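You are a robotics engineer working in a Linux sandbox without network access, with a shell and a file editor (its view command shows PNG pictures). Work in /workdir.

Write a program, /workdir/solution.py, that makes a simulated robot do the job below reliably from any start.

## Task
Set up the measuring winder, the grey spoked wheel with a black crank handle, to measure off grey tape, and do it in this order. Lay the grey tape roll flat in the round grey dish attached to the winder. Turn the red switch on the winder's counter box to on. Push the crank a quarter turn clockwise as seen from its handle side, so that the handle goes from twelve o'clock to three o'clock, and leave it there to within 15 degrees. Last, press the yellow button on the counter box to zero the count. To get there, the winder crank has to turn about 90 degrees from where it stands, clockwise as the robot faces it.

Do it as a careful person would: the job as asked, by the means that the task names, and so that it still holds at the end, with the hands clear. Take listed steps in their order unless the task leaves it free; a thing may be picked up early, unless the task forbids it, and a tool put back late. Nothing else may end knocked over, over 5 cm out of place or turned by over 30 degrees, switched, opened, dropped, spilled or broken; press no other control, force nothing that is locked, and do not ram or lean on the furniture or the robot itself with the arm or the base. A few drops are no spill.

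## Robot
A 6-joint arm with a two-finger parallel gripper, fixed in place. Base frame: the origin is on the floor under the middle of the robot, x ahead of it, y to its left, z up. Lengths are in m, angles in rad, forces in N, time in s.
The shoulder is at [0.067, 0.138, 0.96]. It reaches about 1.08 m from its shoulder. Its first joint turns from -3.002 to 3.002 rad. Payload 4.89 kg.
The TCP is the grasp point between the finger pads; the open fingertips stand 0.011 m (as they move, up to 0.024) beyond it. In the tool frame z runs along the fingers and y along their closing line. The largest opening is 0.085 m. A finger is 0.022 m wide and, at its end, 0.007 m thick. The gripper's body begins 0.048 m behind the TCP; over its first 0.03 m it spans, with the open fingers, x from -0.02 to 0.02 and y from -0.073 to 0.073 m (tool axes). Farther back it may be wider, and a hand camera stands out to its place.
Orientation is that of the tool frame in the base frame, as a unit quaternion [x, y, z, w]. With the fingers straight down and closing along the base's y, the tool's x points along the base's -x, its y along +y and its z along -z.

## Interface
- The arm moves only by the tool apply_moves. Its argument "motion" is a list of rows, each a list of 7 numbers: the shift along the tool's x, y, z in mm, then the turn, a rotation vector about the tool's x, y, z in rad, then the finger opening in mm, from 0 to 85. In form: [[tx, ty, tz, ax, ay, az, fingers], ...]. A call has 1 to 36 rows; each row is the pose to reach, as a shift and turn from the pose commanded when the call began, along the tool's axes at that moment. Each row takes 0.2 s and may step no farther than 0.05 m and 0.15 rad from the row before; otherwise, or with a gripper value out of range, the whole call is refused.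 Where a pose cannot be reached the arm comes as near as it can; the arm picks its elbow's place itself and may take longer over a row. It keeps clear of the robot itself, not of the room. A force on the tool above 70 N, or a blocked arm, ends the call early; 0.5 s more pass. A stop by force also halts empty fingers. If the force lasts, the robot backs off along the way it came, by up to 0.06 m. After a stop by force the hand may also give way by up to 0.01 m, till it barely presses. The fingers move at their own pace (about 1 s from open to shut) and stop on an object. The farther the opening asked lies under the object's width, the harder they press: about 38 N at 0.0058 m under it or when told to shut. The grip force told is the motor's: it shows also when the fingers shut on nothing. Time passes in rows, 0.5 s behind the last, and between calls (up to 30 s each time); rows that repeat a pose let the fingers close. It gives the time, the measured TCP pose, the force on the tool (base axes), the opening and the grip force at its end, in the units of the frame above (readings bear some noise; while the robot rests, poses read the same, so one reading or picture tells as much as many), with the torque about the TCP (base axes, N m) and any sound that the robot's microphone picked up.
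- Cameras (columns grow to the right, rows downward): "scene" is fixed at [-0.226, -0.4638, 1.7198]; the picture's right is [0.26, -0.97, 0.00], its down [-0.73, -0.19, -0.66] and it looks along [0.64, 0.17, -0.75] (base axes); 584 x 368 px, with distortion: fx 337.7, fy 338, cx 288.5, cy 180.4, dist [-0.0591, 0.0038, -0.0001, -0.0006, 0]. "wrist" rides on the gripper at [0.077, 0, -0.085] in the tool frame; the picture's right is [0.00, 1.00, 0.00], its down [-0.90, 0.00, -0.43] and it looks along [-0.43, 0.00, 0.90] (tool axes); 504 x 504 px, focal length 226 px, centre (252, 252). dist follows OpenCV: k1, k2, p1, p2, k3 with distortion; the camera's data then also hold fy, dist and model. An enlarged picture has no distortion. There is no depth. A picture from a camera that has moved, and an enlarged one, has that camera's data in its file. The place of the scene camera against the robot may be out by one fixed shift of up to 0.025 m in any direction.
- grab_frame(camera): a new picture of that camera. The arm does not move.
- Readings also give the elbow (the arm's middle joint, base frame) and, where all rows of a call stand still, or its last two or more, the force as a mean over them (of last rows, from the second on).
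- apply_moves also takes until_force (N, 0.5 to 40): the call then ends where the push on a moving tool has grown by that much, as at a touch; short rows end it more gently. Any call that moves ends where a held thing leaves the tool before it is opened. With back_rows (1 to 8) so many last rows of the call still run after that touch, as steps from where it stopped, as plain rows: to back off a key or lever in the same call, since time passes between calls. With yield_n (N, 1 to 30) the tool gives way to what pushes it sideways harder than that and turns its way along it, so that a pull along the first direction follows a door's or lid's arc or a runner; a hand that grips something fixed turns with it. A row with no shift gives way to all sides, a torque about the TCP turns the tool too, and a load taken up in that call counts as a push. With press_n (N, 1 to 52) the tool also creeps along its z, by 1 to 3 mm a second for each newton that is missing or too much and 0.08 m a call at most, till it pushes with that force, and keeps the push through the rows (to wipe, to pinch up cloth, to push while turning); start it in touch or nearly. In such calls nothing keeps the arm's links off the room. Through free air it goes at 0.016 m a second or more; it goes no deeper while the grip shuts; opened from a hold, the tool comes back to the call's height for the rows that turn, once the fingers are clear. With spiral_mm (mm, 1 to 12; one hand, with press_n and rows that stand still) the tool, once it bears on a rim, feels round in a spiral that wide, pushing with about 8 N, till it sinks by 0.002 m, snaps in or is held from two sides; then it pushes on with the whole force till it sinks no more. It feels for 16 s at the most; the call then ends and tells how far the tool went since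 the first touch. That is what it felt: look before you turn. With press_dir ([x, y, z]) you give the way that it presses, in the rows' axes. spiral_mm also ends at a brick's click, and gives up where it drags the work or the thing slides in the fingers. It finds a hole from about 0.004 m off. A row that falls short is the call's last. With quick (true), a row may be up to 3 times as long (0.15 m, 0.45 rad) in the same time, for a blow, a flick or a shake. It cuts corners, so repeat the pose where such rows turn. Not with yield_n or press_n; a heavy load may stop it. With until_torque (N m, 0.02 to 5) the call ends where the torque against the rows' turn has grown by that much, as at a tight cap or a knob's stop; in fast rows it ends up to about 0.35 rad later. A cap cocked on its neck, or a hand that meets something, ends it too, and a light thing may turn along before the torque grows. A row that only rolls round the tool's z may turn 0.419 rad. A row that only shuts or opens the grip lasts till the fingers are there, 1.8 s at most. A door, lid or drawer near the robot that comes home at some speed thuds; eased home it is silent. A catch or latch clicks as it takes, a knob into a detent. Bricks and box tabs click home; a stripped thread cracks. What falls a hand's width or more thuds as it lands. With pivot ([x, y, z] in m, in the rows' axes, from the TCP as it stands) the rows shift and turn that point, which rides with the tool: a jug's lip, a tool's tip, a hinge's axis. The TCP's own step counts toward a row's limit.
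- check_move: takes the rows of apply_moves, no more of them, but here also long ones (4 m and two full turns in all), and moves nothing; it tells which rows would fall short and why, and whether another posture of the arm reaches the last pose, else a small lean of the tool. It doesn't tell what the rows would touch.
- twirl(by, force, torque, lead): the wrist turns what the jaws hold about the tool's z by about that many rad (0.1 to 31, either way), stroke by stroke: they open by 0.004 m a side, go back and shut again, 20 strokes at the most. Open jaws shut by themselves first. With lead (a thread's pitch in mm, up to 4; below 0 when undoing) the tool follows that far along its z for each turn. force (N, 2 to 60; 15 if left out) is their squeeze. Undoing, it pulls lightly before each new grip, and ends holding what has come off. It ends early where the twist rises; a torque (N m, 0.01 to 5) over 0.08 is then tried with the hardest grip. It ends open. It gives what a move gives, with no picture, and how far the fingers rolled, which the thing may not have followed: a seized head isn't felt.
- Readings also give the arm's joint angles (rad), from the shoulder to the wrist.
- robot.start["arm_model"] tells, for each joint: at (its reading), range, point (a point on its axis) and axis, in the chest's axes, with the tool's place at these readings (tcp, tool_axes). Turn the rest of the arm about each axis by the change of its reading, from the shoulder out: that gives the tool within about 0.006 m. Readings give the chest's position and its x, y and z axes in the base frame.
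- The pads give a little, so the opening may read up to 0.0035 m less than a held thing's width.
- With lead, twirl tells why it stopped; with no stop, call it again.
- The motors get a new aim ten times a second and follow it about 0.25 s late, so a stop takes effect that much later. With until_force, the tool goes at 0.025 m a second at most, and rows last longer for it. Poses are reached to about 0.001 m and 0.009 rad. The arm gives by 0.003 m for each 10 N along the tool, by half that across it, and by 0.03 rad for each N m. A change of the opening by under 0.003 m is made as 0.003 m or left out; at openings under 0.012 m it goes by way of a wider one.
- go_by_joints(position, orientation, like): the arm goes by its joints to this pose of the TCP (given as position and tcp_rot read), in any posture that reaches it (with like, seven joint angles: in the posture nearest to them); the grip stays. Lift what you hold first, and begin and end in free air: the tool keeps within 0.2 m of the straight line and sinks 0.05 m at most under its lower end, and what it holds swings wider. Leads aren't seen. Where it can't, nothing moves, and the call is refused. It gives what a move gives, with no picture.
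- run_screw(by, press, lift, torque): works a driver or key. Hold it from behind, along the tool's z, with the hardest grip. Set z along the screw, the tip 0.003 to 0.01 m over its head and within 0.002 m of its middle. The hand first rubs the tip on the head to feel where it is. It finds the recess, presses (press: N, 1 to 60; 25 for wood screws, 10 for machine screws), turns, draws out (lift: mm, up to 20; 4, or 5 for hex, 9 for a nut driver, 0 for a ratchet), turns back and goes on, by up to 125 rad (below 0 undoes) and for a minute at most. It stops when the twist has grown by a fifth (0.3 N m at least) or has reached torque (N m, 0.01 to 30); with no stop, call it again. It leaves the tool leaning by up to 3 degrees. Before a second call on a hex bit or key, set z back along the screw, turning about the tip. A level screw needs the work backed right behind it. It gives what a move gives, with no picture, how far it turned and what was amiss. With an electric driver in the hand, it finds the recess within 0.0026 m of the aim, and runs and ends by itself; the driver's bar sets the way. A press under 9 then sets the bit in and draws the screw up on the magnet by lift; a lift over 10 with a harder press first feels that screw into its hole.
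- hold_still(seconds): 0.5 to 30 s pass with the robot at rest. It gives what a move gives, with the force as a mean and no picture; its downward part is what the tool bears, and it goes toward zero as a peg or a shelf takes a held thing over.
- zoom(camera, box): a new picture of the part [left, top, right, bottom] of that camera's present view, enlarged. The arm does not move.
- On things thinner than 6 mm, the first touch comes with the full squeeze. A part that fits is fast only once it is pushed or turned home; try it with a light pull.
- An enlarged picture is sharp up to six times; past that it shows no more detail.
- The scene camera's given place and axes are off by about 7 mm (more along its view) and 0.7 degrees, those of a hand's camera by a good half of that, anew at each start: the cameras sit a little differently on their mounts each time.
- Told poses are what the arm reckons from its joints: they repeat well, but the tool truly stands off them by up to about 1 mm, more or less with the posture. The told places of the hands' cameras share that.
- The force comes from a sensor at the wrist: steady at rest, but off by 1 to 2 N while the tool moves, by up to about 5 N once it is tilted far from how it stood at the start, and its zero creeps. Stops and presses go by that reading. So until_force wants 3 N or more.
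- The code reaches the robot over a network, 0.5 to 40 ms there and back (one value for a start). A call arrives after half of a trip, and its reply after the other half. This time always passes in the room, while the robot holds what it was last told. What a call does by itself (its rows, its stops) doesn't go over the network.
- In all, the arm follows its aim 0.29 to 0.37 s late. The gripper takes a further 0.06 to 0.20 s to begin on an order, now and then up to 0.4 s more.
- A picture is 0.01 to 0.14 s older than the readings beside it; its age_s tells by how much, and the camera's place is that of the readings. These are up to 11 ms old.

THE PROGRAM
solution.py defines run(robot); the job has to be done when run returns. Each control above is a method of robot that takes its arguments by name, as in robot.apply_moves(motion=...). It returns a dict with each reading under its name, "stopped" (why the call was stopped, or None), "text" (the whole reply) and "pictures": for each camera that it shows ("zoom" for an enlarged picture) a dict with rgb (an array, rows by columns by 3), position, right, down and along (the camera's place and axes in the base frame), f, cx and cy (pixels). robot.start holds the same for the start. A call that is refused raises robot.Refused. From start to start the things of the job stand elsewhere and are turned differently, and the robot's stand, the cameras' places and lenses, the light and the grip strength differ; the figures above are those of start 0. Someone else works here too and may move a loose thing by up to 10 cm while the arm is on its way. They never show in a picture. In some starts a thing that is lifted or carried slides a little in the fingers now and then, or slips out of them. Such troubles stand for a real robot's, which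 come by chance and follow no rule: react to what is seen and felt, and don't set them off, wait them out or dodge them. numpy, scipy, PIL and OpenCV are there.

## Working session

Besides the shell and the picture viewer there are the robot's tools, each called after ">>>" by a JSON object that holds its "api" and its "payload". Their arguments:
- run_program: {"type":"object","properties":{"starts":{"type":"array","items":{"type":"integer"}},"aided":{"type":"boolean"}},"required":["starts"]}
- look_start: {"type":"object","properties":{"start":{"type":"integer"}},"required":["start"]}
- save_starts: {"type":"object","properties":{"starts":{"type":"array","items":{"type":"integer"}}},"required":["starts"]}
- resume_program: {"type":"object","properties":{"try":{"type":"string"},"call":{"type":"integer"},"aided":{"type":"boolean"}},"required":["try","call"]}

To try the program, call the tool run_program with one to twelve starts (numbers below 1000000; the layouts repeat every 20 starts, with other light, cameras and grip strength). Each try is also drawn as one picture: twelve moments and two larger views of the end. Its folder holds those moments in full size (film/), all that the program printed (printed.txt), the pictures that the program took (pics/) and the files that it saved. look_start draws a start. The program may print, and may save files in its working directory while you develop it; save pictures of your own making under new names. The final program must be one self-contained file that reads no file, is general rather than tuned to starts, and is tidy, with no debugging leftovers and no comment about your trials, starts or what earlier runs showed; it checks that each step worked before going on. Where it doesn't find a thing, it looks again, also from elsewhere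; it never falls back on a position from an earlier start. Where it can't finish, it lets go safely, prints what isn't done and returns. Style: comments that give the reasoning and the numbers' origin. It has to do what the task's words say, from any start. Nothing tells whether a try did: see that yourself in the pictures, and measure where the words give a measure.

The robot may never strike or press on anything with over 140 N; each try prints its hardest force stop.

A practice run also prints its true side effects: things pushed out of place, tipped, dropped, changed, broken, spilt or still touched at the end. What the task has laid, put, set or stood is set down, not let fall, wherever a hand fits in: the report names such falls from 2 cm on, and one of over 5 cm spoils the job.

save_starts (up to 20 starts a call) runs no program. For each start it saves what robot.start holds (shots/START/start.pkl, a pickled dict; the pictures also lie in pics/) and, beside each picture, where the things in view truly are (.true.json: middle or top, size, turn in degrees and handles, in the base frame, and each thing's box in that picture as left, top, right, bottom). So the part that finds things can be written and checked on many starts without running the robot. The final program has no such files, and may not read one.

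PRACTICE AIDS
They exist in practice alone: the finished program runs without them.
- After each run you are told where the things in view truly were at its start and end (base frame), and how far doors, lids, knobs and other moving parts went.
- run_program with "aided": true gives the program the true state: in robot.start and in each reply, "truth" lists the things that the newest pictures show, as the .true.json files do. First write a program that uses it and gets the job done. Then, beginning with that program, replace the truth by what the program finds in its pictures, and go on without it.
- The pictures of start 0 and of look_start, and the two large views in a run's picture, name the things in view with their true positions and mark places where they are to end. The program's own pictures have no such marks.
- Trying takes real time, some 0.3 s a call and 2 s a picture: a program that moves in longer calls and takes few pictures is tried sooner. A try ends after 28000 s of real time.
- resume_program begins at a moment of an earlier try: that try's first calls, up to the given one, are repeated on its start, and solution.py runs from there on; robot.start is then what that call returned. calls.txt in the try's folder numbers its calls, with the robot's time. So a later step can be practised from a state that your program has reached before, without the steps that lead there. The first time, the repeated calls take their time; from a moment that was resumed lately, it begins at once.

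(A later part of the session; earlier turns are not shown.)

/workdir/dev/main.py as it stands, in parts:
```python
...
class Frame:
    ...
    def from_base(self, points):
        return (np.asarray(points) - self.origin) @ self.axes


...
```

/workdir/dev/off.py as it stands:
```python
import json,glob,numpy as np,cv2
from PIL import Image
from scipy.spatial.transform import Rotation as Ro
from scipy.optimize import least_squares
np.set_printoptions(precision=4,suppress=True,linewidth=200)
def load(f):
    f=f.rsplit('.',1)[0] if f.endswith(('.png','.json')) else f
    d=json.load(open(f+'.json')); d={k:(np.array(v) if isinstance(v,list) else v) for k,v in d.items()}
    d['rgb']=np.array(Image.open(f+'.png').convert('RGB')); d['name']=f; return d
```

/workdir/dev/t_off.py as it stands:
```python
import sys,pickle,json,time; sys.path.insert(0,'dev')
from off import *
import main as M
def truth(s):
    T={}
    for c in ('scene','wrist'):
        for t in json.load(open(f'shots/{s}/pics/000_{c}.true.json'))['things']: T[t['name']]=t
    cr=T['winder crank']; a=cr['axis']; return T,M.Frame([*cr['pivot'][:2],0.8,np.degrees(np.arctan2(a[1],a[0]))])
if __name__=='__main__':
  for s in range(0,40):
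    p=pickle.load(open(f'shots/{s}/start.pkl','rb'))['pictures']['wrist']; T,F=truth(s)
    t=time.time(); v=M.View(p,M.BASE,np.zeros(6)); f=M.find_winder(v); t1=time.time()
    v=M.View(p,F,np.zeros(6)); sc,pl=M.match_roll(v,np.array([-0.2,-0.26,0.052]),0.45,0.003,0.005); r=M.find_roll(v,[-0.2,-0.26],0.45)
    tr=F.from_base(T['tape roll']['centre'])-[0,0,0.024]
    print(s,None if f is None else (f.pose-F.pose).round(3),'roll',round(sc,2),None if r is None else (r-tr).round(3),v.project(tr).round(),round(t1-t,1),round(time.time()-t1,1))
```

```bash
cd /workdir; cut -c1-200 runs/010_start14/log.txt | sed -e 's/np.float64//g; s/array//g; s/  */ /g'
```

```text
1 apply 0.9 [ 374.7 99.9 1340.3] F [ 0. 0.2 -0.3] M [-0.03 -0.01 -0.02] w 0.0853 0.0 
2 apply 3.3 [ 471.4 -168.3 1339.7] F [-0.6 -0.1 0.1] M [ 0. -0.09 0.01] w 0.0853 0.0 
3 apply 5.8 [ 293. -404.5 1339.1] F [-1.1 0. 0.4] M [ 0.03 -0.14 0.05] w 0.0853 0.0 
4 hold_ 6.8 [ 293.4 -404.1 1339. ] F [-0.7 0.5 0.2] M [-0.04 -0.1 0.03] w 0.0853 0.1 
 >> fit_winder (([ 0.5775, -0.4149, 0.8013, -45.1564]), ([ 0. , -0. , 0. , 0.0001, 0.0003, 0.0003]), 0.25)
 >> find_winder [ 0.5775 -0.4149 0.8013 -45.1564]
6 apply 10.4 [-200.1 258.6 536.7] F [-0.7 -0.4 -0.2] M [ 0.1 -0.11 0.05] w 0.0853 0.1 
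7 apply 12.4 [-199.5 257.9 299.7] F [-0.4 -0.2 0. ] M [ 0.07 -0.06 0.04] w 0.0853 0.1 
8 apply 14.1 [-86.3 258.1 200.3] F [-0.7 -0.1 0. ] M [ 0.05 -0.11 0.03] w 0.0853 0.1 
9 hold_ 15.1 [-86.4 258.2 200.2] F [-1. -0.3 -0.2] M [ 0.08 -0.15 0.04] w 0.0853 0.0 
 >> find_pointer -34.0
 >> fit_winder (([ 0.5741, -0.4067, 0.8017, -45.3822]), ([-0., 0., -0., 0., -0., 0.]), 0.0)
11 apply 16.4 [-29.6 257.9 145.5] F [-0.5 -0.5 0.3] M [ 0.08 -0.06 0.04] w 0.0853 0.1 
12 hold_ 17.4 [-29.8 258. 145.8] F [-0.9 -0.2 0. ] M [ 0.04 -0.13 0.03] w 0.0853 0.1 
 >> find_pointer -33.1
 >> fit_winder (([ 0.5761, -0.4064, 0.8017, -45.3696]), ([-0. , 0.0001, 0.0014, -0.002 , 0.0059, 0.0013]), 0.38)
14 apply 19.5 [-63. 237.4 140.5] F [-0.4 -0.2 -0.3] M [ 0.08 -0.08 0.05] w 0.0853 0.1 
15 hold_ 20.5 [-63. 237.4 140.3] F [-0.4 -0.4 -0.2] M [ 0.11 -0.06 0.06] w 0.0853 0.0 
 >> find_pointer -34.7
 >> fit_winder (([ 0.5778, -0.4068, 0.8027, -45.3821]), ([ 0.0007, 0.0018, 0.0019, -0.0022, 0.0063, 0.0024]), 0.38)
17 apply 22.0 [-56.3 268.3 141.4] F [-0.5 -1.1 -1.1] M [ 0.14 -0.14 0.13] w 0.0853 0.1 
18 hold_ 23.1 [-56.3 268.2 141.4] F [-0.6 -1.1 -1. ] M [ 0.14 -0.15 0.13] w 0.0853 0.0 
 >> find_pointer -35.3
 >> fit_winder (([ 0.5782, -0.4085, 0.8 , -45.348 ]), ([-0.0003, 0.0016, 0.0051, 0.002 , 0.0064, 0.0034]), 0.5)
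20 apply 24.6 [-82.9 258.3 134.6] F [-0.8 -0.9 -0.7] M [ 0.17 -0.15 0.13] w 0.0853 0.1 
21 hold_ 25.6 [-82.8 258.3 134.5] F [-0.8 -0.8 -0.5] M [ 0.16 -0.13 0.13] w 0.0853 0.0 
 >> find_pointer -34.6
 >> fit_winder (([ 0.5784, -0.4091, 0.7993, -45.2736]), ([-0.0006, 0.0015, 0.0059, 0.0034, 0.0066, 0.0028]), 0.66)
23 apply 27.1 [-59.3 246.1 144.9] F [-1.4 -0.4 -0.1] M [ 0.09 -0.19 -0.01] w 0.0853 0.1 
24 hold_ 28.1 [-59.5 246.3 145. ] F [-1.4 -0.6 0. ] M [ 0.11 -0.18 0. ] w 0.0853 0.0 
 >> find_pointer -32.4
 >> fit_winder (([ 0.5785, -0.4089, 0.7993, -45.3101]), ([-0.0005, 0.0013, 0.0058, 0.0026, 0.0066, 0.003 ]), 0.71)
26 apply 29.6 [-67.4 278. 140. ] F [-1.1 -1.1 -0.5] M [ 0.19 -0.18 0.11] w 0.0853 0.1 
27 hold_ 30.6 [-67.4 277.9 140. ] F [-1.1 -1.3 -0.3] M [ 0.22 -0.18 0.13] w 0.0853 0.0 
 >> find_pointer -32.9
 >> fit_winder (([ 0.5786, -0.4089, 0.7996, -45.3122]), ([-0.0001, 0.0016, 0.0057, 0.0026, 0.0058, 0.0028]), 0.93)
29 apply 31.9 [-88.7 277.3 173.5] F [-0.7 -1.1 -0.4] M [ 0.19 -0.12 0.11] w 0.0853 0.0 
30 apply 33.4 [-200.3 277.1 173.2] F [-0.8 -1.1 -0.5] M [ 0.18 -0.13 0.11] w 0.0853 0.1 
31 apply 34.8 [-200.3 277. 300.1] F [-1.1 -0.5 -0.8] M [ 0.11 -0.2 0.06] w 0.0853 0.0 
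32 apply 38.7 [-198.2 -264.8 302.4] F [ 0.1 0.6 -0.2] M [-0.13 0.03 0. ] w 0.0853 0.1 
33 hold_ 39.7 [-198.3 -264.5 302.1] F [-0.2 0.8 -0.3] M [-0.12 -0.01 0.01] w 0.0853 0.0 
 >> roll score 0.99
 >> find_roll (([-0.2044, -0.2432, 0.004 ]), ([ 0.262 , -0.4347, 0.8036]))
35 apply 43.8 [-246. -242.7 299.9] F [-0.3 0.1 -0.2] M [-0.01 -0.01 0. ] w 0.0853 0.1 
36 apply 45.4 [-244.7 -242.6 158.9] F [-0.2 -0.2 0. ] M [ 0.03 -0.03 0.01] w 0.0853 0.0 
37 apply 46.2 [-246.2 -243.8 158.9] F [-0.5 0.1 -0.4] M [ 0.01 -0.06 0.01] w 0.0853 0.1 
38 hold_ 47.3 [-246.1 -243.8 158.9] F [-0.4 0.1 -0.5] M [ 0.01 -0.03 0.02] w 0.0853 0.0 
 >> roll score 0.99
 >> find_roll (([-0.2039, -0.2432, -0. ]), ([ 0.2623, -0.4349, 0.7996]))
40 apply 48.4 [-245.6 -242.8 95.3] F [-0.1 0.1 0.1] M [-0.01 -0.01 0.01] w 0.0853 0.1 
41 apply 49.3 [-245.4 -244. 95.6] F [-0.4 0.2 0. ] M [-0.03 -0.03 0.02] w 0.0853 0.0 
42 hold_ 50.3 [-245.4 -244. 95.6] F [-0.3 0.1 -0.3] M [-0.02 -0.02 0.02] w 0.0853 0.0 
 >> roll score 0.9
 >> find_roll (([-0.2036, -0.2439, -0. ]), ([ 0.262 , -0.4357, 0.7996]))
44 apply 52.1 [-245.3 -243.9 94.6] F [-0.1 0.1 0. ] M [-0.01 -0. 0.02] w 0.0504 0.1 
45 apply 52.9 [-244.2 -243.5 83.9] F [ 0.1 -0.1 0.4] M [0.02 0.02 0.01] w 0.0504 0.0 
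46 apply 55.6 [-245. -244.4 45.4] F [-0.4 0.1 0.2] M [-0.01 -0.04 0.02] w 0.0504 0.1 
47 apply 57.0 [-244.9 -244.3 45.3] F [-0.1 0.2 0.1] M [-0.01 0.01 0.03] w 0.0156 36.8 
48 apply 58.3 [-245.2 -244. 83.7] F [-0.2 0.4 -1.5] M [-0.04 0.02 -0.01] w 0.0156 36.5 
49 apply 59.1 [-245.1 -244. 82.8] F [-0.2 0.1 -0.7] M [-0.01 -0.02 -0.01] w 0.0152 0.1 
50 apply 59.7 [-245.1 -250.3 82.5] F [-0.4 0.1 -0.1] M [-0.03 -0.04 0. ] w 0.0 27.0 {'stopped': 'stopped in row 1: the held thing left the tool; the commanded pose is now the measured one', 'stop
51 apply 61.1 [-245.1 -250.5 82.5] F [-0.5 0.5 -0.2] M [-0.06 -0.06 0. ] w 0.05 0.0 
52 apply 62.6 [-245.3 -250.1 159.9] F [-0.4 0.6 -0.5] M [-0.07 -0.04 -0.01] w 0.05 0.0 
53 apply 64.2 [-245.6 -250.9 300. ] F [-0.4 0.4 -0.2] M [-0.06 -0.06 -0.02] w 0.0853 0.0 
54 apply 67.7 [-199.2 -264.7 300.6] F [-0.4 0.1 -0.3] M [-0.02 -0.04 0. ] w 0.0853 0.1 
55 hold_ 68.7 [-199.2 -264.7 300.5] F [-0.1 -0. -0.3] M [-0.02 -0.01 0. ] w 0.0853 0.0 
 >> roll score 0.99
 >> find_roll (([-0.2079, -0.2455, 0.004 ]), ([ 0.2579, -0.4337, 0.8036]))
57 apply 72.8 [-249.2 -245.4 299.2] F [-0.1 0.3 -0.1] M [-0.02 -0.01 0. ] w 0.0853 0.1 
58 apply 74.4 [-250.6 -245.8 159.1] F [-0.1 0.2 0.3] M [-0.03 -0. 0. ] w 0.0853 0.1 
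59 apply 75.2 [-248.3 -245. 159.4] F [-0.5 0.1 -0.3] M [-0.01 -0.05 0.01] w 0.0853 0.1 
60 hold_ 76.3 [-248.3 -245.1 159.5] F [-0.4 -0. -0.4] M [ 0. -0.06 0.01] w 0.0853 0.1 
 >> roll score 0.99
 >> find_roll (([-0.2076, -0.2449, -0. ]), ([ 0.2585, -0.4336, 0.7996]))
62 apply 77.4 [-248.9 -244.8 94.4] F [-0.1 0.1 -0.7] M [ 0. -0.01 0. ] w 0.0853 0.1 
63 apply 78.3 [-249.5 -244.6 95.3] F [-0.4 0.1 -0.5] M [-0.02 -0.05 0.01] w 0.0853 0.0 
64 hold_ 79.3 [-249.5 -244.6 95.3] F [-0.5 0.1 -0.5] M [-0.01 -0.06 0.01] w 0.0853 0.1 
 >> roll score 0.89
 >> find_roll (([-0.2072, -0.2451, -0. ]), ([ 0.2586, -0.4339, 0.7996]))
66 apply 80.9 [-249.5 -244.6 95.3] F [-0.4 -0. -0.5] M [ 0.01 -0.04 0.01] w 0.05 0.0 
67 apply 81.7 [-248.3 -245.4 85. ] F [-0.6 0.6 -0.1] M [-0.06 -0.06 0.02] w 0.05 0.1 
68 apply 84.4 [-248.3 -245.7 44.9] F [-0.3 -0. 0.3] M [ 0.02 -0.04 0. ] w 0.05 0.1 
69 apply 86.0 [-248.3 -245.7 44.9] F [-0.4 -0. 0.3] M [ 0.06 -0.04 0.01] w 0.0156 36.7 
70 apply 87.3 [-248.5 -245.5 83. ] F [ 0. 0. -1.3] M [ 0.01 0.03 -0.02] w 0.0156 36.4 
71 apply 88.1 [-248.5 -245.5 82.8] F [-0.2 -0.2 -1.4] M [ 0.04 0.01 -0.02] w 0.0156 36.7 
72 apply 89.2 [-248.2 -264.5 83.4] F [-0.1 0.2 -1. ] M [-0.02 0.04 -0.01] w 0.0156 36.9 
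73 apply 93.4 [ 18.8 -264. 82.8] F [-0.3 0.1 -0.9] M [-0.02 -0.01 -0.01] w 0.0156 36.8 
74 apply 97.9 [ 18.8 -264.1 50.1] F [-0.3 0.1 -0.2] M [ 0.04 -0.04 0.01] w 0.0156 36.9 {'stopped': "stopped in row 20: the force on the tool changed by as much as was asked; the commanded pose no
75 apply 99.3 [ 18.8 -264.1 50.1] F [-0.4 -0.1 -0.5] M [ 0.03 -0.03 0.01] w 0.0496 0.0 
76 apply 101.2 [ 18.4 -263.7 159.9] F [-0.1 0.1 -0.6] M [-0.01 -0.01 -0.01] w 0.0496 0.0 
77 apply 102.6 [ 18.7 -264.5 159.9] F [ 0.1 0.1 -0.5] M [-0.01 0.02 -0.01] w 0.0853 0.0 
78 hold_ 103.7 [ 18.7 -264.5 159.9] F [-0.1 0.2 -0.6] M [-0.02 0.01 -0.01] w 0.0853 0.0 
 >> roll score 0.98
 >> find_roll (([ 0.059, -0.265, 0.004]), ([ 0.4317, -0.6372, 0.8036]))
80 apply 105.0 [ 19.2 -264.3 199.6] F [-0.4 -0. -0.8] M [ 0. -0.04 -0.01] w 0.0853 0.1 
81 apply 107.1 [-200.4 -265. 199.8] F [ 0.4 -0.1 -0.1] M [0.04 0.06 0. ] w 0.0853 0.0 
82 apply 108.3 [-200.1 -265.1 300. ] F [-0.1 0.3 -0.6] M [-0.03 -0.01 0. ] w 0.0853 0.1 
83 apply 112.2 [-201.8 257.5 300.3] F [-0.7 -1.4 -0.5] M [ 0.22 -0.12 0.13] w 0.0853 0.1 
84 apply 114.1 [-78.8 257.9 137.5] F [-1.5 -1.4 -0.6] M [ 0.21 -0.23 0.18] w 0.0853 0.0 
85 hold_ 115.1 [-79.1 258.1 137.7] F [-1.3 -1.6 -0.4] M [ 0.23 -0.2 0.19] w 0.0853 0.1 
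 >> find_pointer -34.8
 >> read_display (False, False)
87 apply 117.0 [-80.7 229.4 84.8] F [-1.1 -1.8 -1.1] M [ 0.15 -0.22 0.3 ] w 0.03 0.0 
88 apply 117.8 [-82. 228.9 83.8] F [-0.7 -1.7 -1.6] M [ 0.12 -0.22 0.28] w 0.03 0.1 
89 apply 120.5 [-55.7 211.3 59.5] F [-1. -1.4 -1.5] M [ 0.09 -0.25 0.27] w 0.03 0.1 
90 apply 121.9 [-55.7 211.5 59.3] F [-1.1 -1.3 -1.9] M [ 0.1 -0.59 0.6 ] w 0.01 36.5 
91 apply 128.3 [-55.6 199. 59.2] F [1. 1.8 0.1] M [-0.34 -0.61 0. ] w 0.01 37.1 {'heard': 'click'}
92 apply 129.6 [-56.3 198.3 59.3] F [-1.4 -0.9 -0.1] M [ 0.16 -0.13 -0.03] w 0.03 0.1 
93 apply 131.2 [-81.6 180.3 83.6] F [-1.7 -1. -0.2] M [ 0.19 -0.16 -0.04] w 0.03 0.0 
94 apply 133.1 [-78.8 258.2 138. ] F [-0.8 -1. -1.3] M [ 0.18 -0.23 0.13] w 0.0853 0.1 
95 hold_ 134.1 [-78.8 258.1 137.9] F [-1.1 -1.5 -1.2] M [ 0.22 -0.25 0.17] w 0.0853 0.0 
 >> find_pointer 32.8
 >> read_display (True, False)
97 apply 135.2 [-105.8 257.8 167.2] F [-0.8 -1.1 -0.9] M [ 0.19 -0.18 0.13] w 0.0853 0.1 
98 apply 136.4 [-199.5 258.2 167.8] F [-0.9 -1.8 -1. ] M [ 0.26 -0.2 0.2 ] w 0.0853 0.0 
99 apply 137.9 [-200. 258.8 300.6] F [-0.8 -1.1 -1.8] M [ 0.18 -0.27 0.12] w 0.0853 0.1 
100 apply 140.2 [-199.8 -0.2 299.8] F [-1.4 -1.4 -0.4] M [ 0.22 -0.18 0.19] w 0.0853 0.1 
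101 apply 141.4 [-177.6 1.2 321.1] F [-2. -2.3 -1.2] M [ 0.24 -0.3 0.34] w 0.0853 0.1 
102 hold_ 142.4 [-177.6 1.3 321.1] F [-1.9 -2.1 -1.4] M [ 0.23 -0.31 0.31] w 0.0853 0.0 
 >> find_handle 0.8213885926122868
104 apply 143.7 [-144.4 -0.7 290.2] F [-1.7 -2.4 -1.8] M [ 0.18 -0.33 0.38] w 0.0344 0.1 
105 apply 144.8 [-130.2 -1.6 290. ] F [-2.2 -2.6 -2. ] M [ 0.12 -0.3 0.42] w 0.0344 0.0 
106 apply 145.6 [-129.5 -0.7 290.1] F [-2.1 -2.7 -1.9] M [ 0.12 -0.29 0.42] w 0.0344 0.1 
107 apply 148.7 [-84.6 -1. 289.6] F [-2.2 -2.8 -2.1] M [ 0.11 -0.31 0.43] w 0.0344 0.0 
108 apply 155.7 [-84.8 -68.6 217.9] F [-0.4 0.2 12.2] M [ 0.06 -0.38 0.54] w 0.0364 6.2 
109 apply 156.8 [-84.8 -68.4 213.2] F [-0.4 0.6 12.6] M [ 0.03 -0.31 0.5 ] w 0.0364 6.5 
110 apply 157.8 [-84.8 -70. 215.6] F [-2. -2.8 -1.9] M [ 0.14 -0.3 0.44] w 0.0344 0.2 
111 apply 159.3 [-84.8 -70. 215.7] F [-1.8 -2.9 -2.2] M [ 0.14 -0.35 0.45] w 0.0704 0.1 
112 apply 161.3 [-145. -70.1 215.6] F [-1.3 -2.7 -1.6] M [ 0.19 -0.29 0.41] w 0.0704 0.0 
113 apply 164.8 [-176.5 -69.4 251.9] F [-1. -2.2 -1.8] M [ 0.25 -0.32 0.34] w 0.0853 0.0 
114 hold_ 165.8 [-176.7 -69.6 252.1] F [-1.3 -2.4 -1.4] M [ 0.24 -0.28 0.36] w 0.0853 0.1 
 >> find_handle 89.67811698460127
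116 apply 166.9 [-212.4 -69.3 268.6] F [-1.2 -2.1 -1.1] M [ 0.23 -0.23 0.32] w 0.0853 0.0 
117 apply 167.7 [-213.3 -69.5 268.6] F [-1.3 -2.1 -1. ] M [ 0.25 -0.23 0.32] w 0.0853 0.1 
118 apply 168.6 [-213. -69.4 300.5] F [-1.8 -2.1 -1.5] M [ 0.22 -0.32 0.3 ] w 0.0853 0.1 
119 apply 171.2 [-201.1 258.1 299.7] F [-0.9 -1.2 -0.7] M [ 0.19 -0.18 0.12] w 0.0853 0.0 
120 apply 173.3 [-201.1 257.4 299.7] F [-0.7 -1. -0.5] M [ 0.16 -0.13 0.09] w 0.0 30.2 
121 apply 175.5 [-85.6 309.2 60.3] F [-1.1 -1.5 -0.5] M [ 0.23 -0.18 0.2 ] w 0.0 29.7 
122 apply 176.7 [-85. 309.7 61.9] F [-1.2 -1.6 -1. ] M [ 0.23 -0.23 0.18] w 0.0 29.7 
123 apply 177.5 [-62.8 309.8 40.9] F [-1.7 -1.3 -0.9] M [ 0.19 -0.26 0.15] w 0.0 29.7 
124 apply 178.4 [-63. 309.9 41.1] F [-1.3 -1.3 -0.9] M [ 0.19 -0.23 0.15] w 0.0 29.3 
125 apply 182.5 [-50.7 310.6 41.7] F [-3.8 -2.3 -0.8] M [ 0.21 -0.17 0.16] w 0.0 26.5 {'stopped': "stopped in row 18: the force on the tool changed by as much as was asked; the commanded pose now li
126 apply 183.9 [-84.5 309.7 40.7] F [-0.6 -1.6 -0.6] M [ 0.24 -0.11 0.18] w 0.0 29.7 
127 apply 185.0 [-105.2 310.4 101.7] F [-1.1 -1.6 -0.6] M [ 0.25 -0.18 0.18] w 0.0 30.1 
128 apply 186.0 [-79.1 258.1 137.6] F [-1.5 -1.4 -0.8] M [ 0.21 -0.25 0.17] w 0.0584 0.0 
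129 hold_ 187.0 [-78.8 258.1 137.4] F [-1.1 -1.4 -0.8] M [ 0.21 -0.21 0.17] w 0.0848 0.0 
 >> find_pointer 33.4
 >> read_display (True, True)
131 apply 188.3 [-105.8 258.1 166.5] F [-1. -1.4 -0.8] M [ 0.23 -0.2 0.16] w 0.0853 0.1 
132 apply 189.6 [-199.5 257.8 166.6] F [-0.8 -1.3 -1.1] M [ 0.23 -0.2 0.18] w 0.0853 0.1 
joints [-1.52 -0.47 0. 1.11 0.99 1.04 -2.3 ] [-0.11 0.7 0. 2.71 4.61 2.37 1.73]
```

View /workdir/runs/010_start14/film.png

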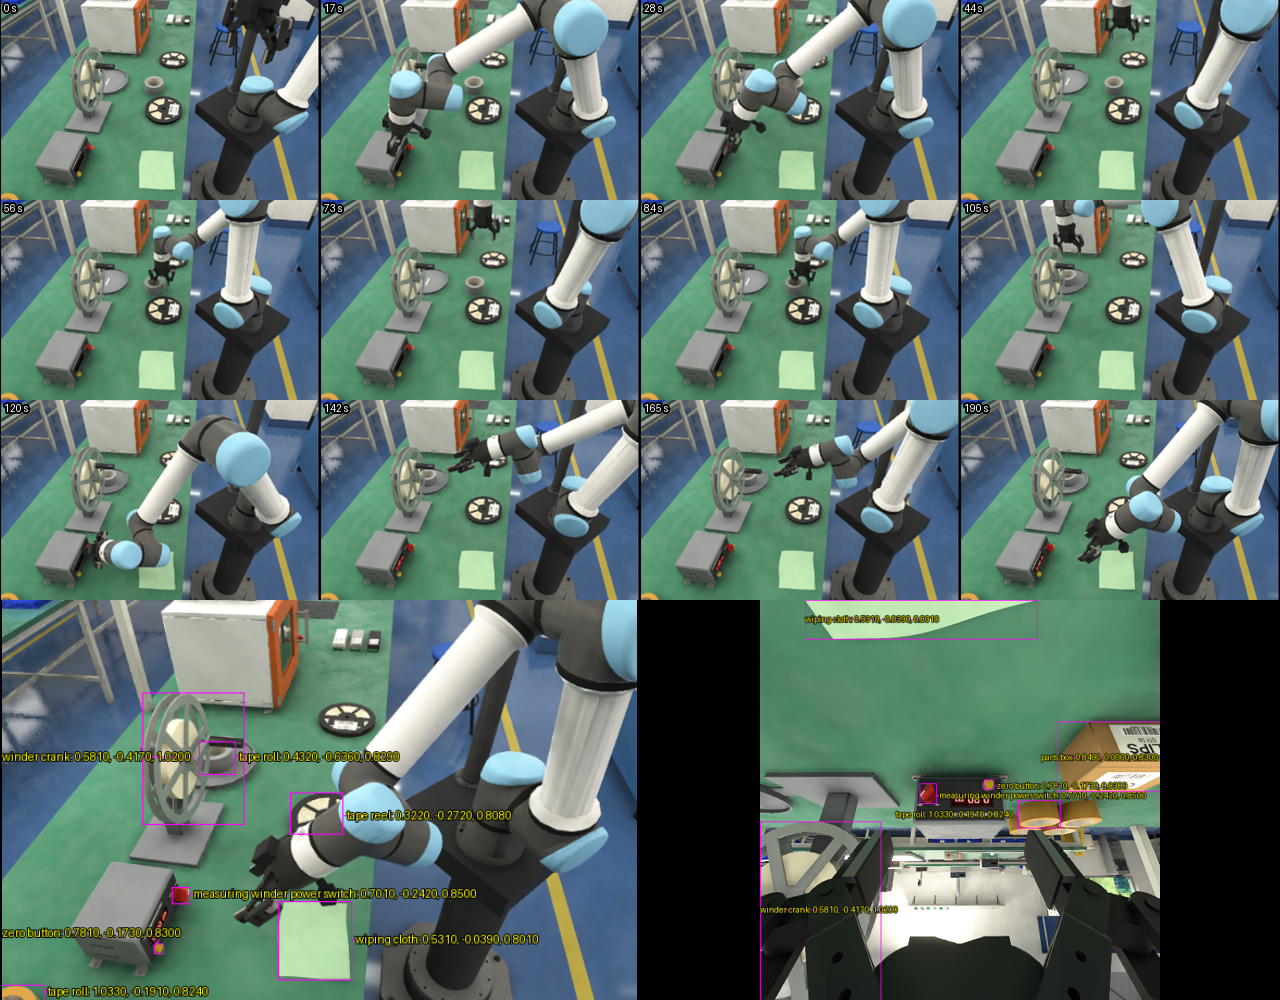

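```bash
cd /workdir; tail -32 runs/010_start4/log.txt | sed -e 's/np.float64//g; s/array//g; s/  */ /g' | cut -c1-120 | grep -v hold_ | head -24
cat > dev/room.py <<'EOF'
import sys; sys.path.insert(0,'dev')
from t_off import *
def ray(s,px):
    p=pickle.load(open(f'shots/{s}/start.pkl','rb'))['pictures']['scene']
    K=np.array([[p['f'],0,p['cx']],[0,p['fy'],p['cy']],[0,0,1]]); u=cv2.undistortPoints(np.array([[px]],float),K,p['dist']).ravel()
    d=p['along']+u[0]*p['right']+u[1]*p['down']; return p['position'],d/np.linalg.norm(d)
def hit(s,px,z):
    o,d=ray(s,px); return o+d*(z-o[2])/d[2]
for s,px in ((9,(149,1392-1104)),(10,(152,322)),(5,(1628-1168,572-368)),(14,(1016-584,555-368-10))): print('mast foot',s,hit(s,px,0.80))
F=truth(14)[1]
print('cabinet',[F.from_base(hit(14,px,0.81)) for px in ((250,104),(163,97))])
o,d=ray(14,(247,3)); o=F.from_base(o); d=d@F.axes; print(o+d*(-0.6-o[1])/d[1])
F=truth(13)[1]
print('cabinet',[F.from_base(hit(13,px,0.81)) for px in ((333,120),(255,103),(366,88))])
o,d=ray(13,(334,42)); o=F.from_base(o); d=d@F.axes; print(o+d*(-0.6-o[1])/d[1])
EOF
python3 dev/room.py
```

```text
 >> find_handle 0.4121927414023223
83 apply 114.8 [-144.9 -1.2 291. ] F [-0.1 1.7 3.6] M [-0.05 0.5 -0.24] w 0.0346 0.0 
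84 apply 115.8 [-130.4 -0.2 289.8] F [-0. 2. 2.9] M [-0.01 0.41 -0.32] w 0.0346 0.0 
85 apply 116.7 [-128.9 -0.4 289.7] F [0.1 2.7 2.7] M [-0.03 0.39 -0.4 ] w 0.0346 0.1 
86 apply 119.4 [-85.3 -0.7 290.1] F [0.3 1.9 2.7] M [-0. 0.37 -0.3 ] w 0.0346 0.1 
87 apply 126.5 [-84.8 -68.5 220.6] F [ 3. 4.9 24. ] M [-0.11 0.41 -0.17] w 0.0374 9.9 
88 apply 127.7 [-84.9 -67.5 212.7] F [ 0.1 5. 23.5] M [-0.14 0.27 -0.43] w 0.0374 9.4 
89 apply 129.6 [-85.2 -70.1 215.7] F [0.6 2.6 2.7] M [-0.02 0.37 -0.38] w 0.0335 0.0 
90 apply 131.0 [-85.2 -70.1 215.7] F [0.7 2.7 2.7] M [-0.02 0.38 -0.39] w 0.0709 0.1 
91 apply 133.0 [-145. -69.5 215.9] F [0.1 2.2 2.6] M [-0.06 0.36 -0.32] w 0.0709 0.1 
92 apply 136.4 [-170.5 -72.8 252. ] F [0.2 1.5 1.9] M [-0.11 0.26 -0.22] w 0.0853 0.1 
 >> find_handle 90.27154194568452
95 apply 138.6 [-206.9 -72.8 268.4] F [-0.1 1.5 2. ] M [-0.08 0.24 -0.21] w 0.0853 0.1 
96 apply 139.4 [-206.9 -72.7 268.4] F [0.1 1.2 2.1] M [-0.08 0.27 -0.17] w 0.0853 0.1 
97 apply 140.2 [-206.9 -72.5 300.6] F [-0.1 1.5 2.2] M [-0.11 0.28 -0.22] w 0.0853 0.0 
98 apply 142.9 [-200.3 256.8 299.8] F [-0.2 0.4 1.6] M [-0.05 0.09 -0.03] w 0.0853 0.1 
99 apply 144.9 [-200.2 256.6 299.9] F [-0.1 0.5 1.5] M [-0.06 0.1 -0.04] w 0.0 21.0 
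100 apply 147.1 [-85.1 310.4 61.7] F [0.3 0.8 2. ] M [-0.09 0.21 -0.07] w 0.0 20.7 
101 apply 147.9 [-85.5 310.3 61.5] F [-0.2 1. 1.6] M [-0.12 0.13 -0.11] w 0.0 20.6 
102 apply 148.7 [-62.5 309.5 40.9] F [-0.5 0.8 1.9] M [-0.09 0.14 -0.07] w 0.0 20.5 
103 apply 149.5 [-63.5 310.4 41.1] F [-0.4 0.8 2. ] M [-0.09 0.15 -0.09] w 0.0 20.8 
104 apply 153.6 [-51. 310. 41.] F [-3.1 0.7 2.5] M [-0.07 0.21 -0.07] w 0.0 17.7 {'stopped': "stopped in row 18: the for
105 apply 155.0 [-83.9 310.2 41.4] F [0.4 1. 1.7] M [-0.11 0.21 -0.11] w 0.0 21.1 
106 apply 156.0 [-105.3 310.2 100.7] F [0.4 0.7 1.7] M [-0.1 0.2 -0.08] w 0.0 21.2 
mast foot 9 [-0.082  -0.1603  0.8   ]
mast foot 10 [-0.0593 -0.1654  0.8   ]
mast foot 5 [-0.1005 -0.1686  0.8   ]
mast foot 14 [-0.076 -0.137  0.8  ]
cabinet [array([-0.0527, -0.5623,  0.01  ]), array([ 0.2742, -0.563 ,  0.01  ])]
[-0.0551 -0.6     0.3496]
cabinet [array([-0.0567, -0.5959,  0.01  ]), array([ 0.2673, -0.5848,  0.01  ]), array([-0.0865, -0.9095,  0.01  ])]
[-0.0378 -0.6     0.2948]
```

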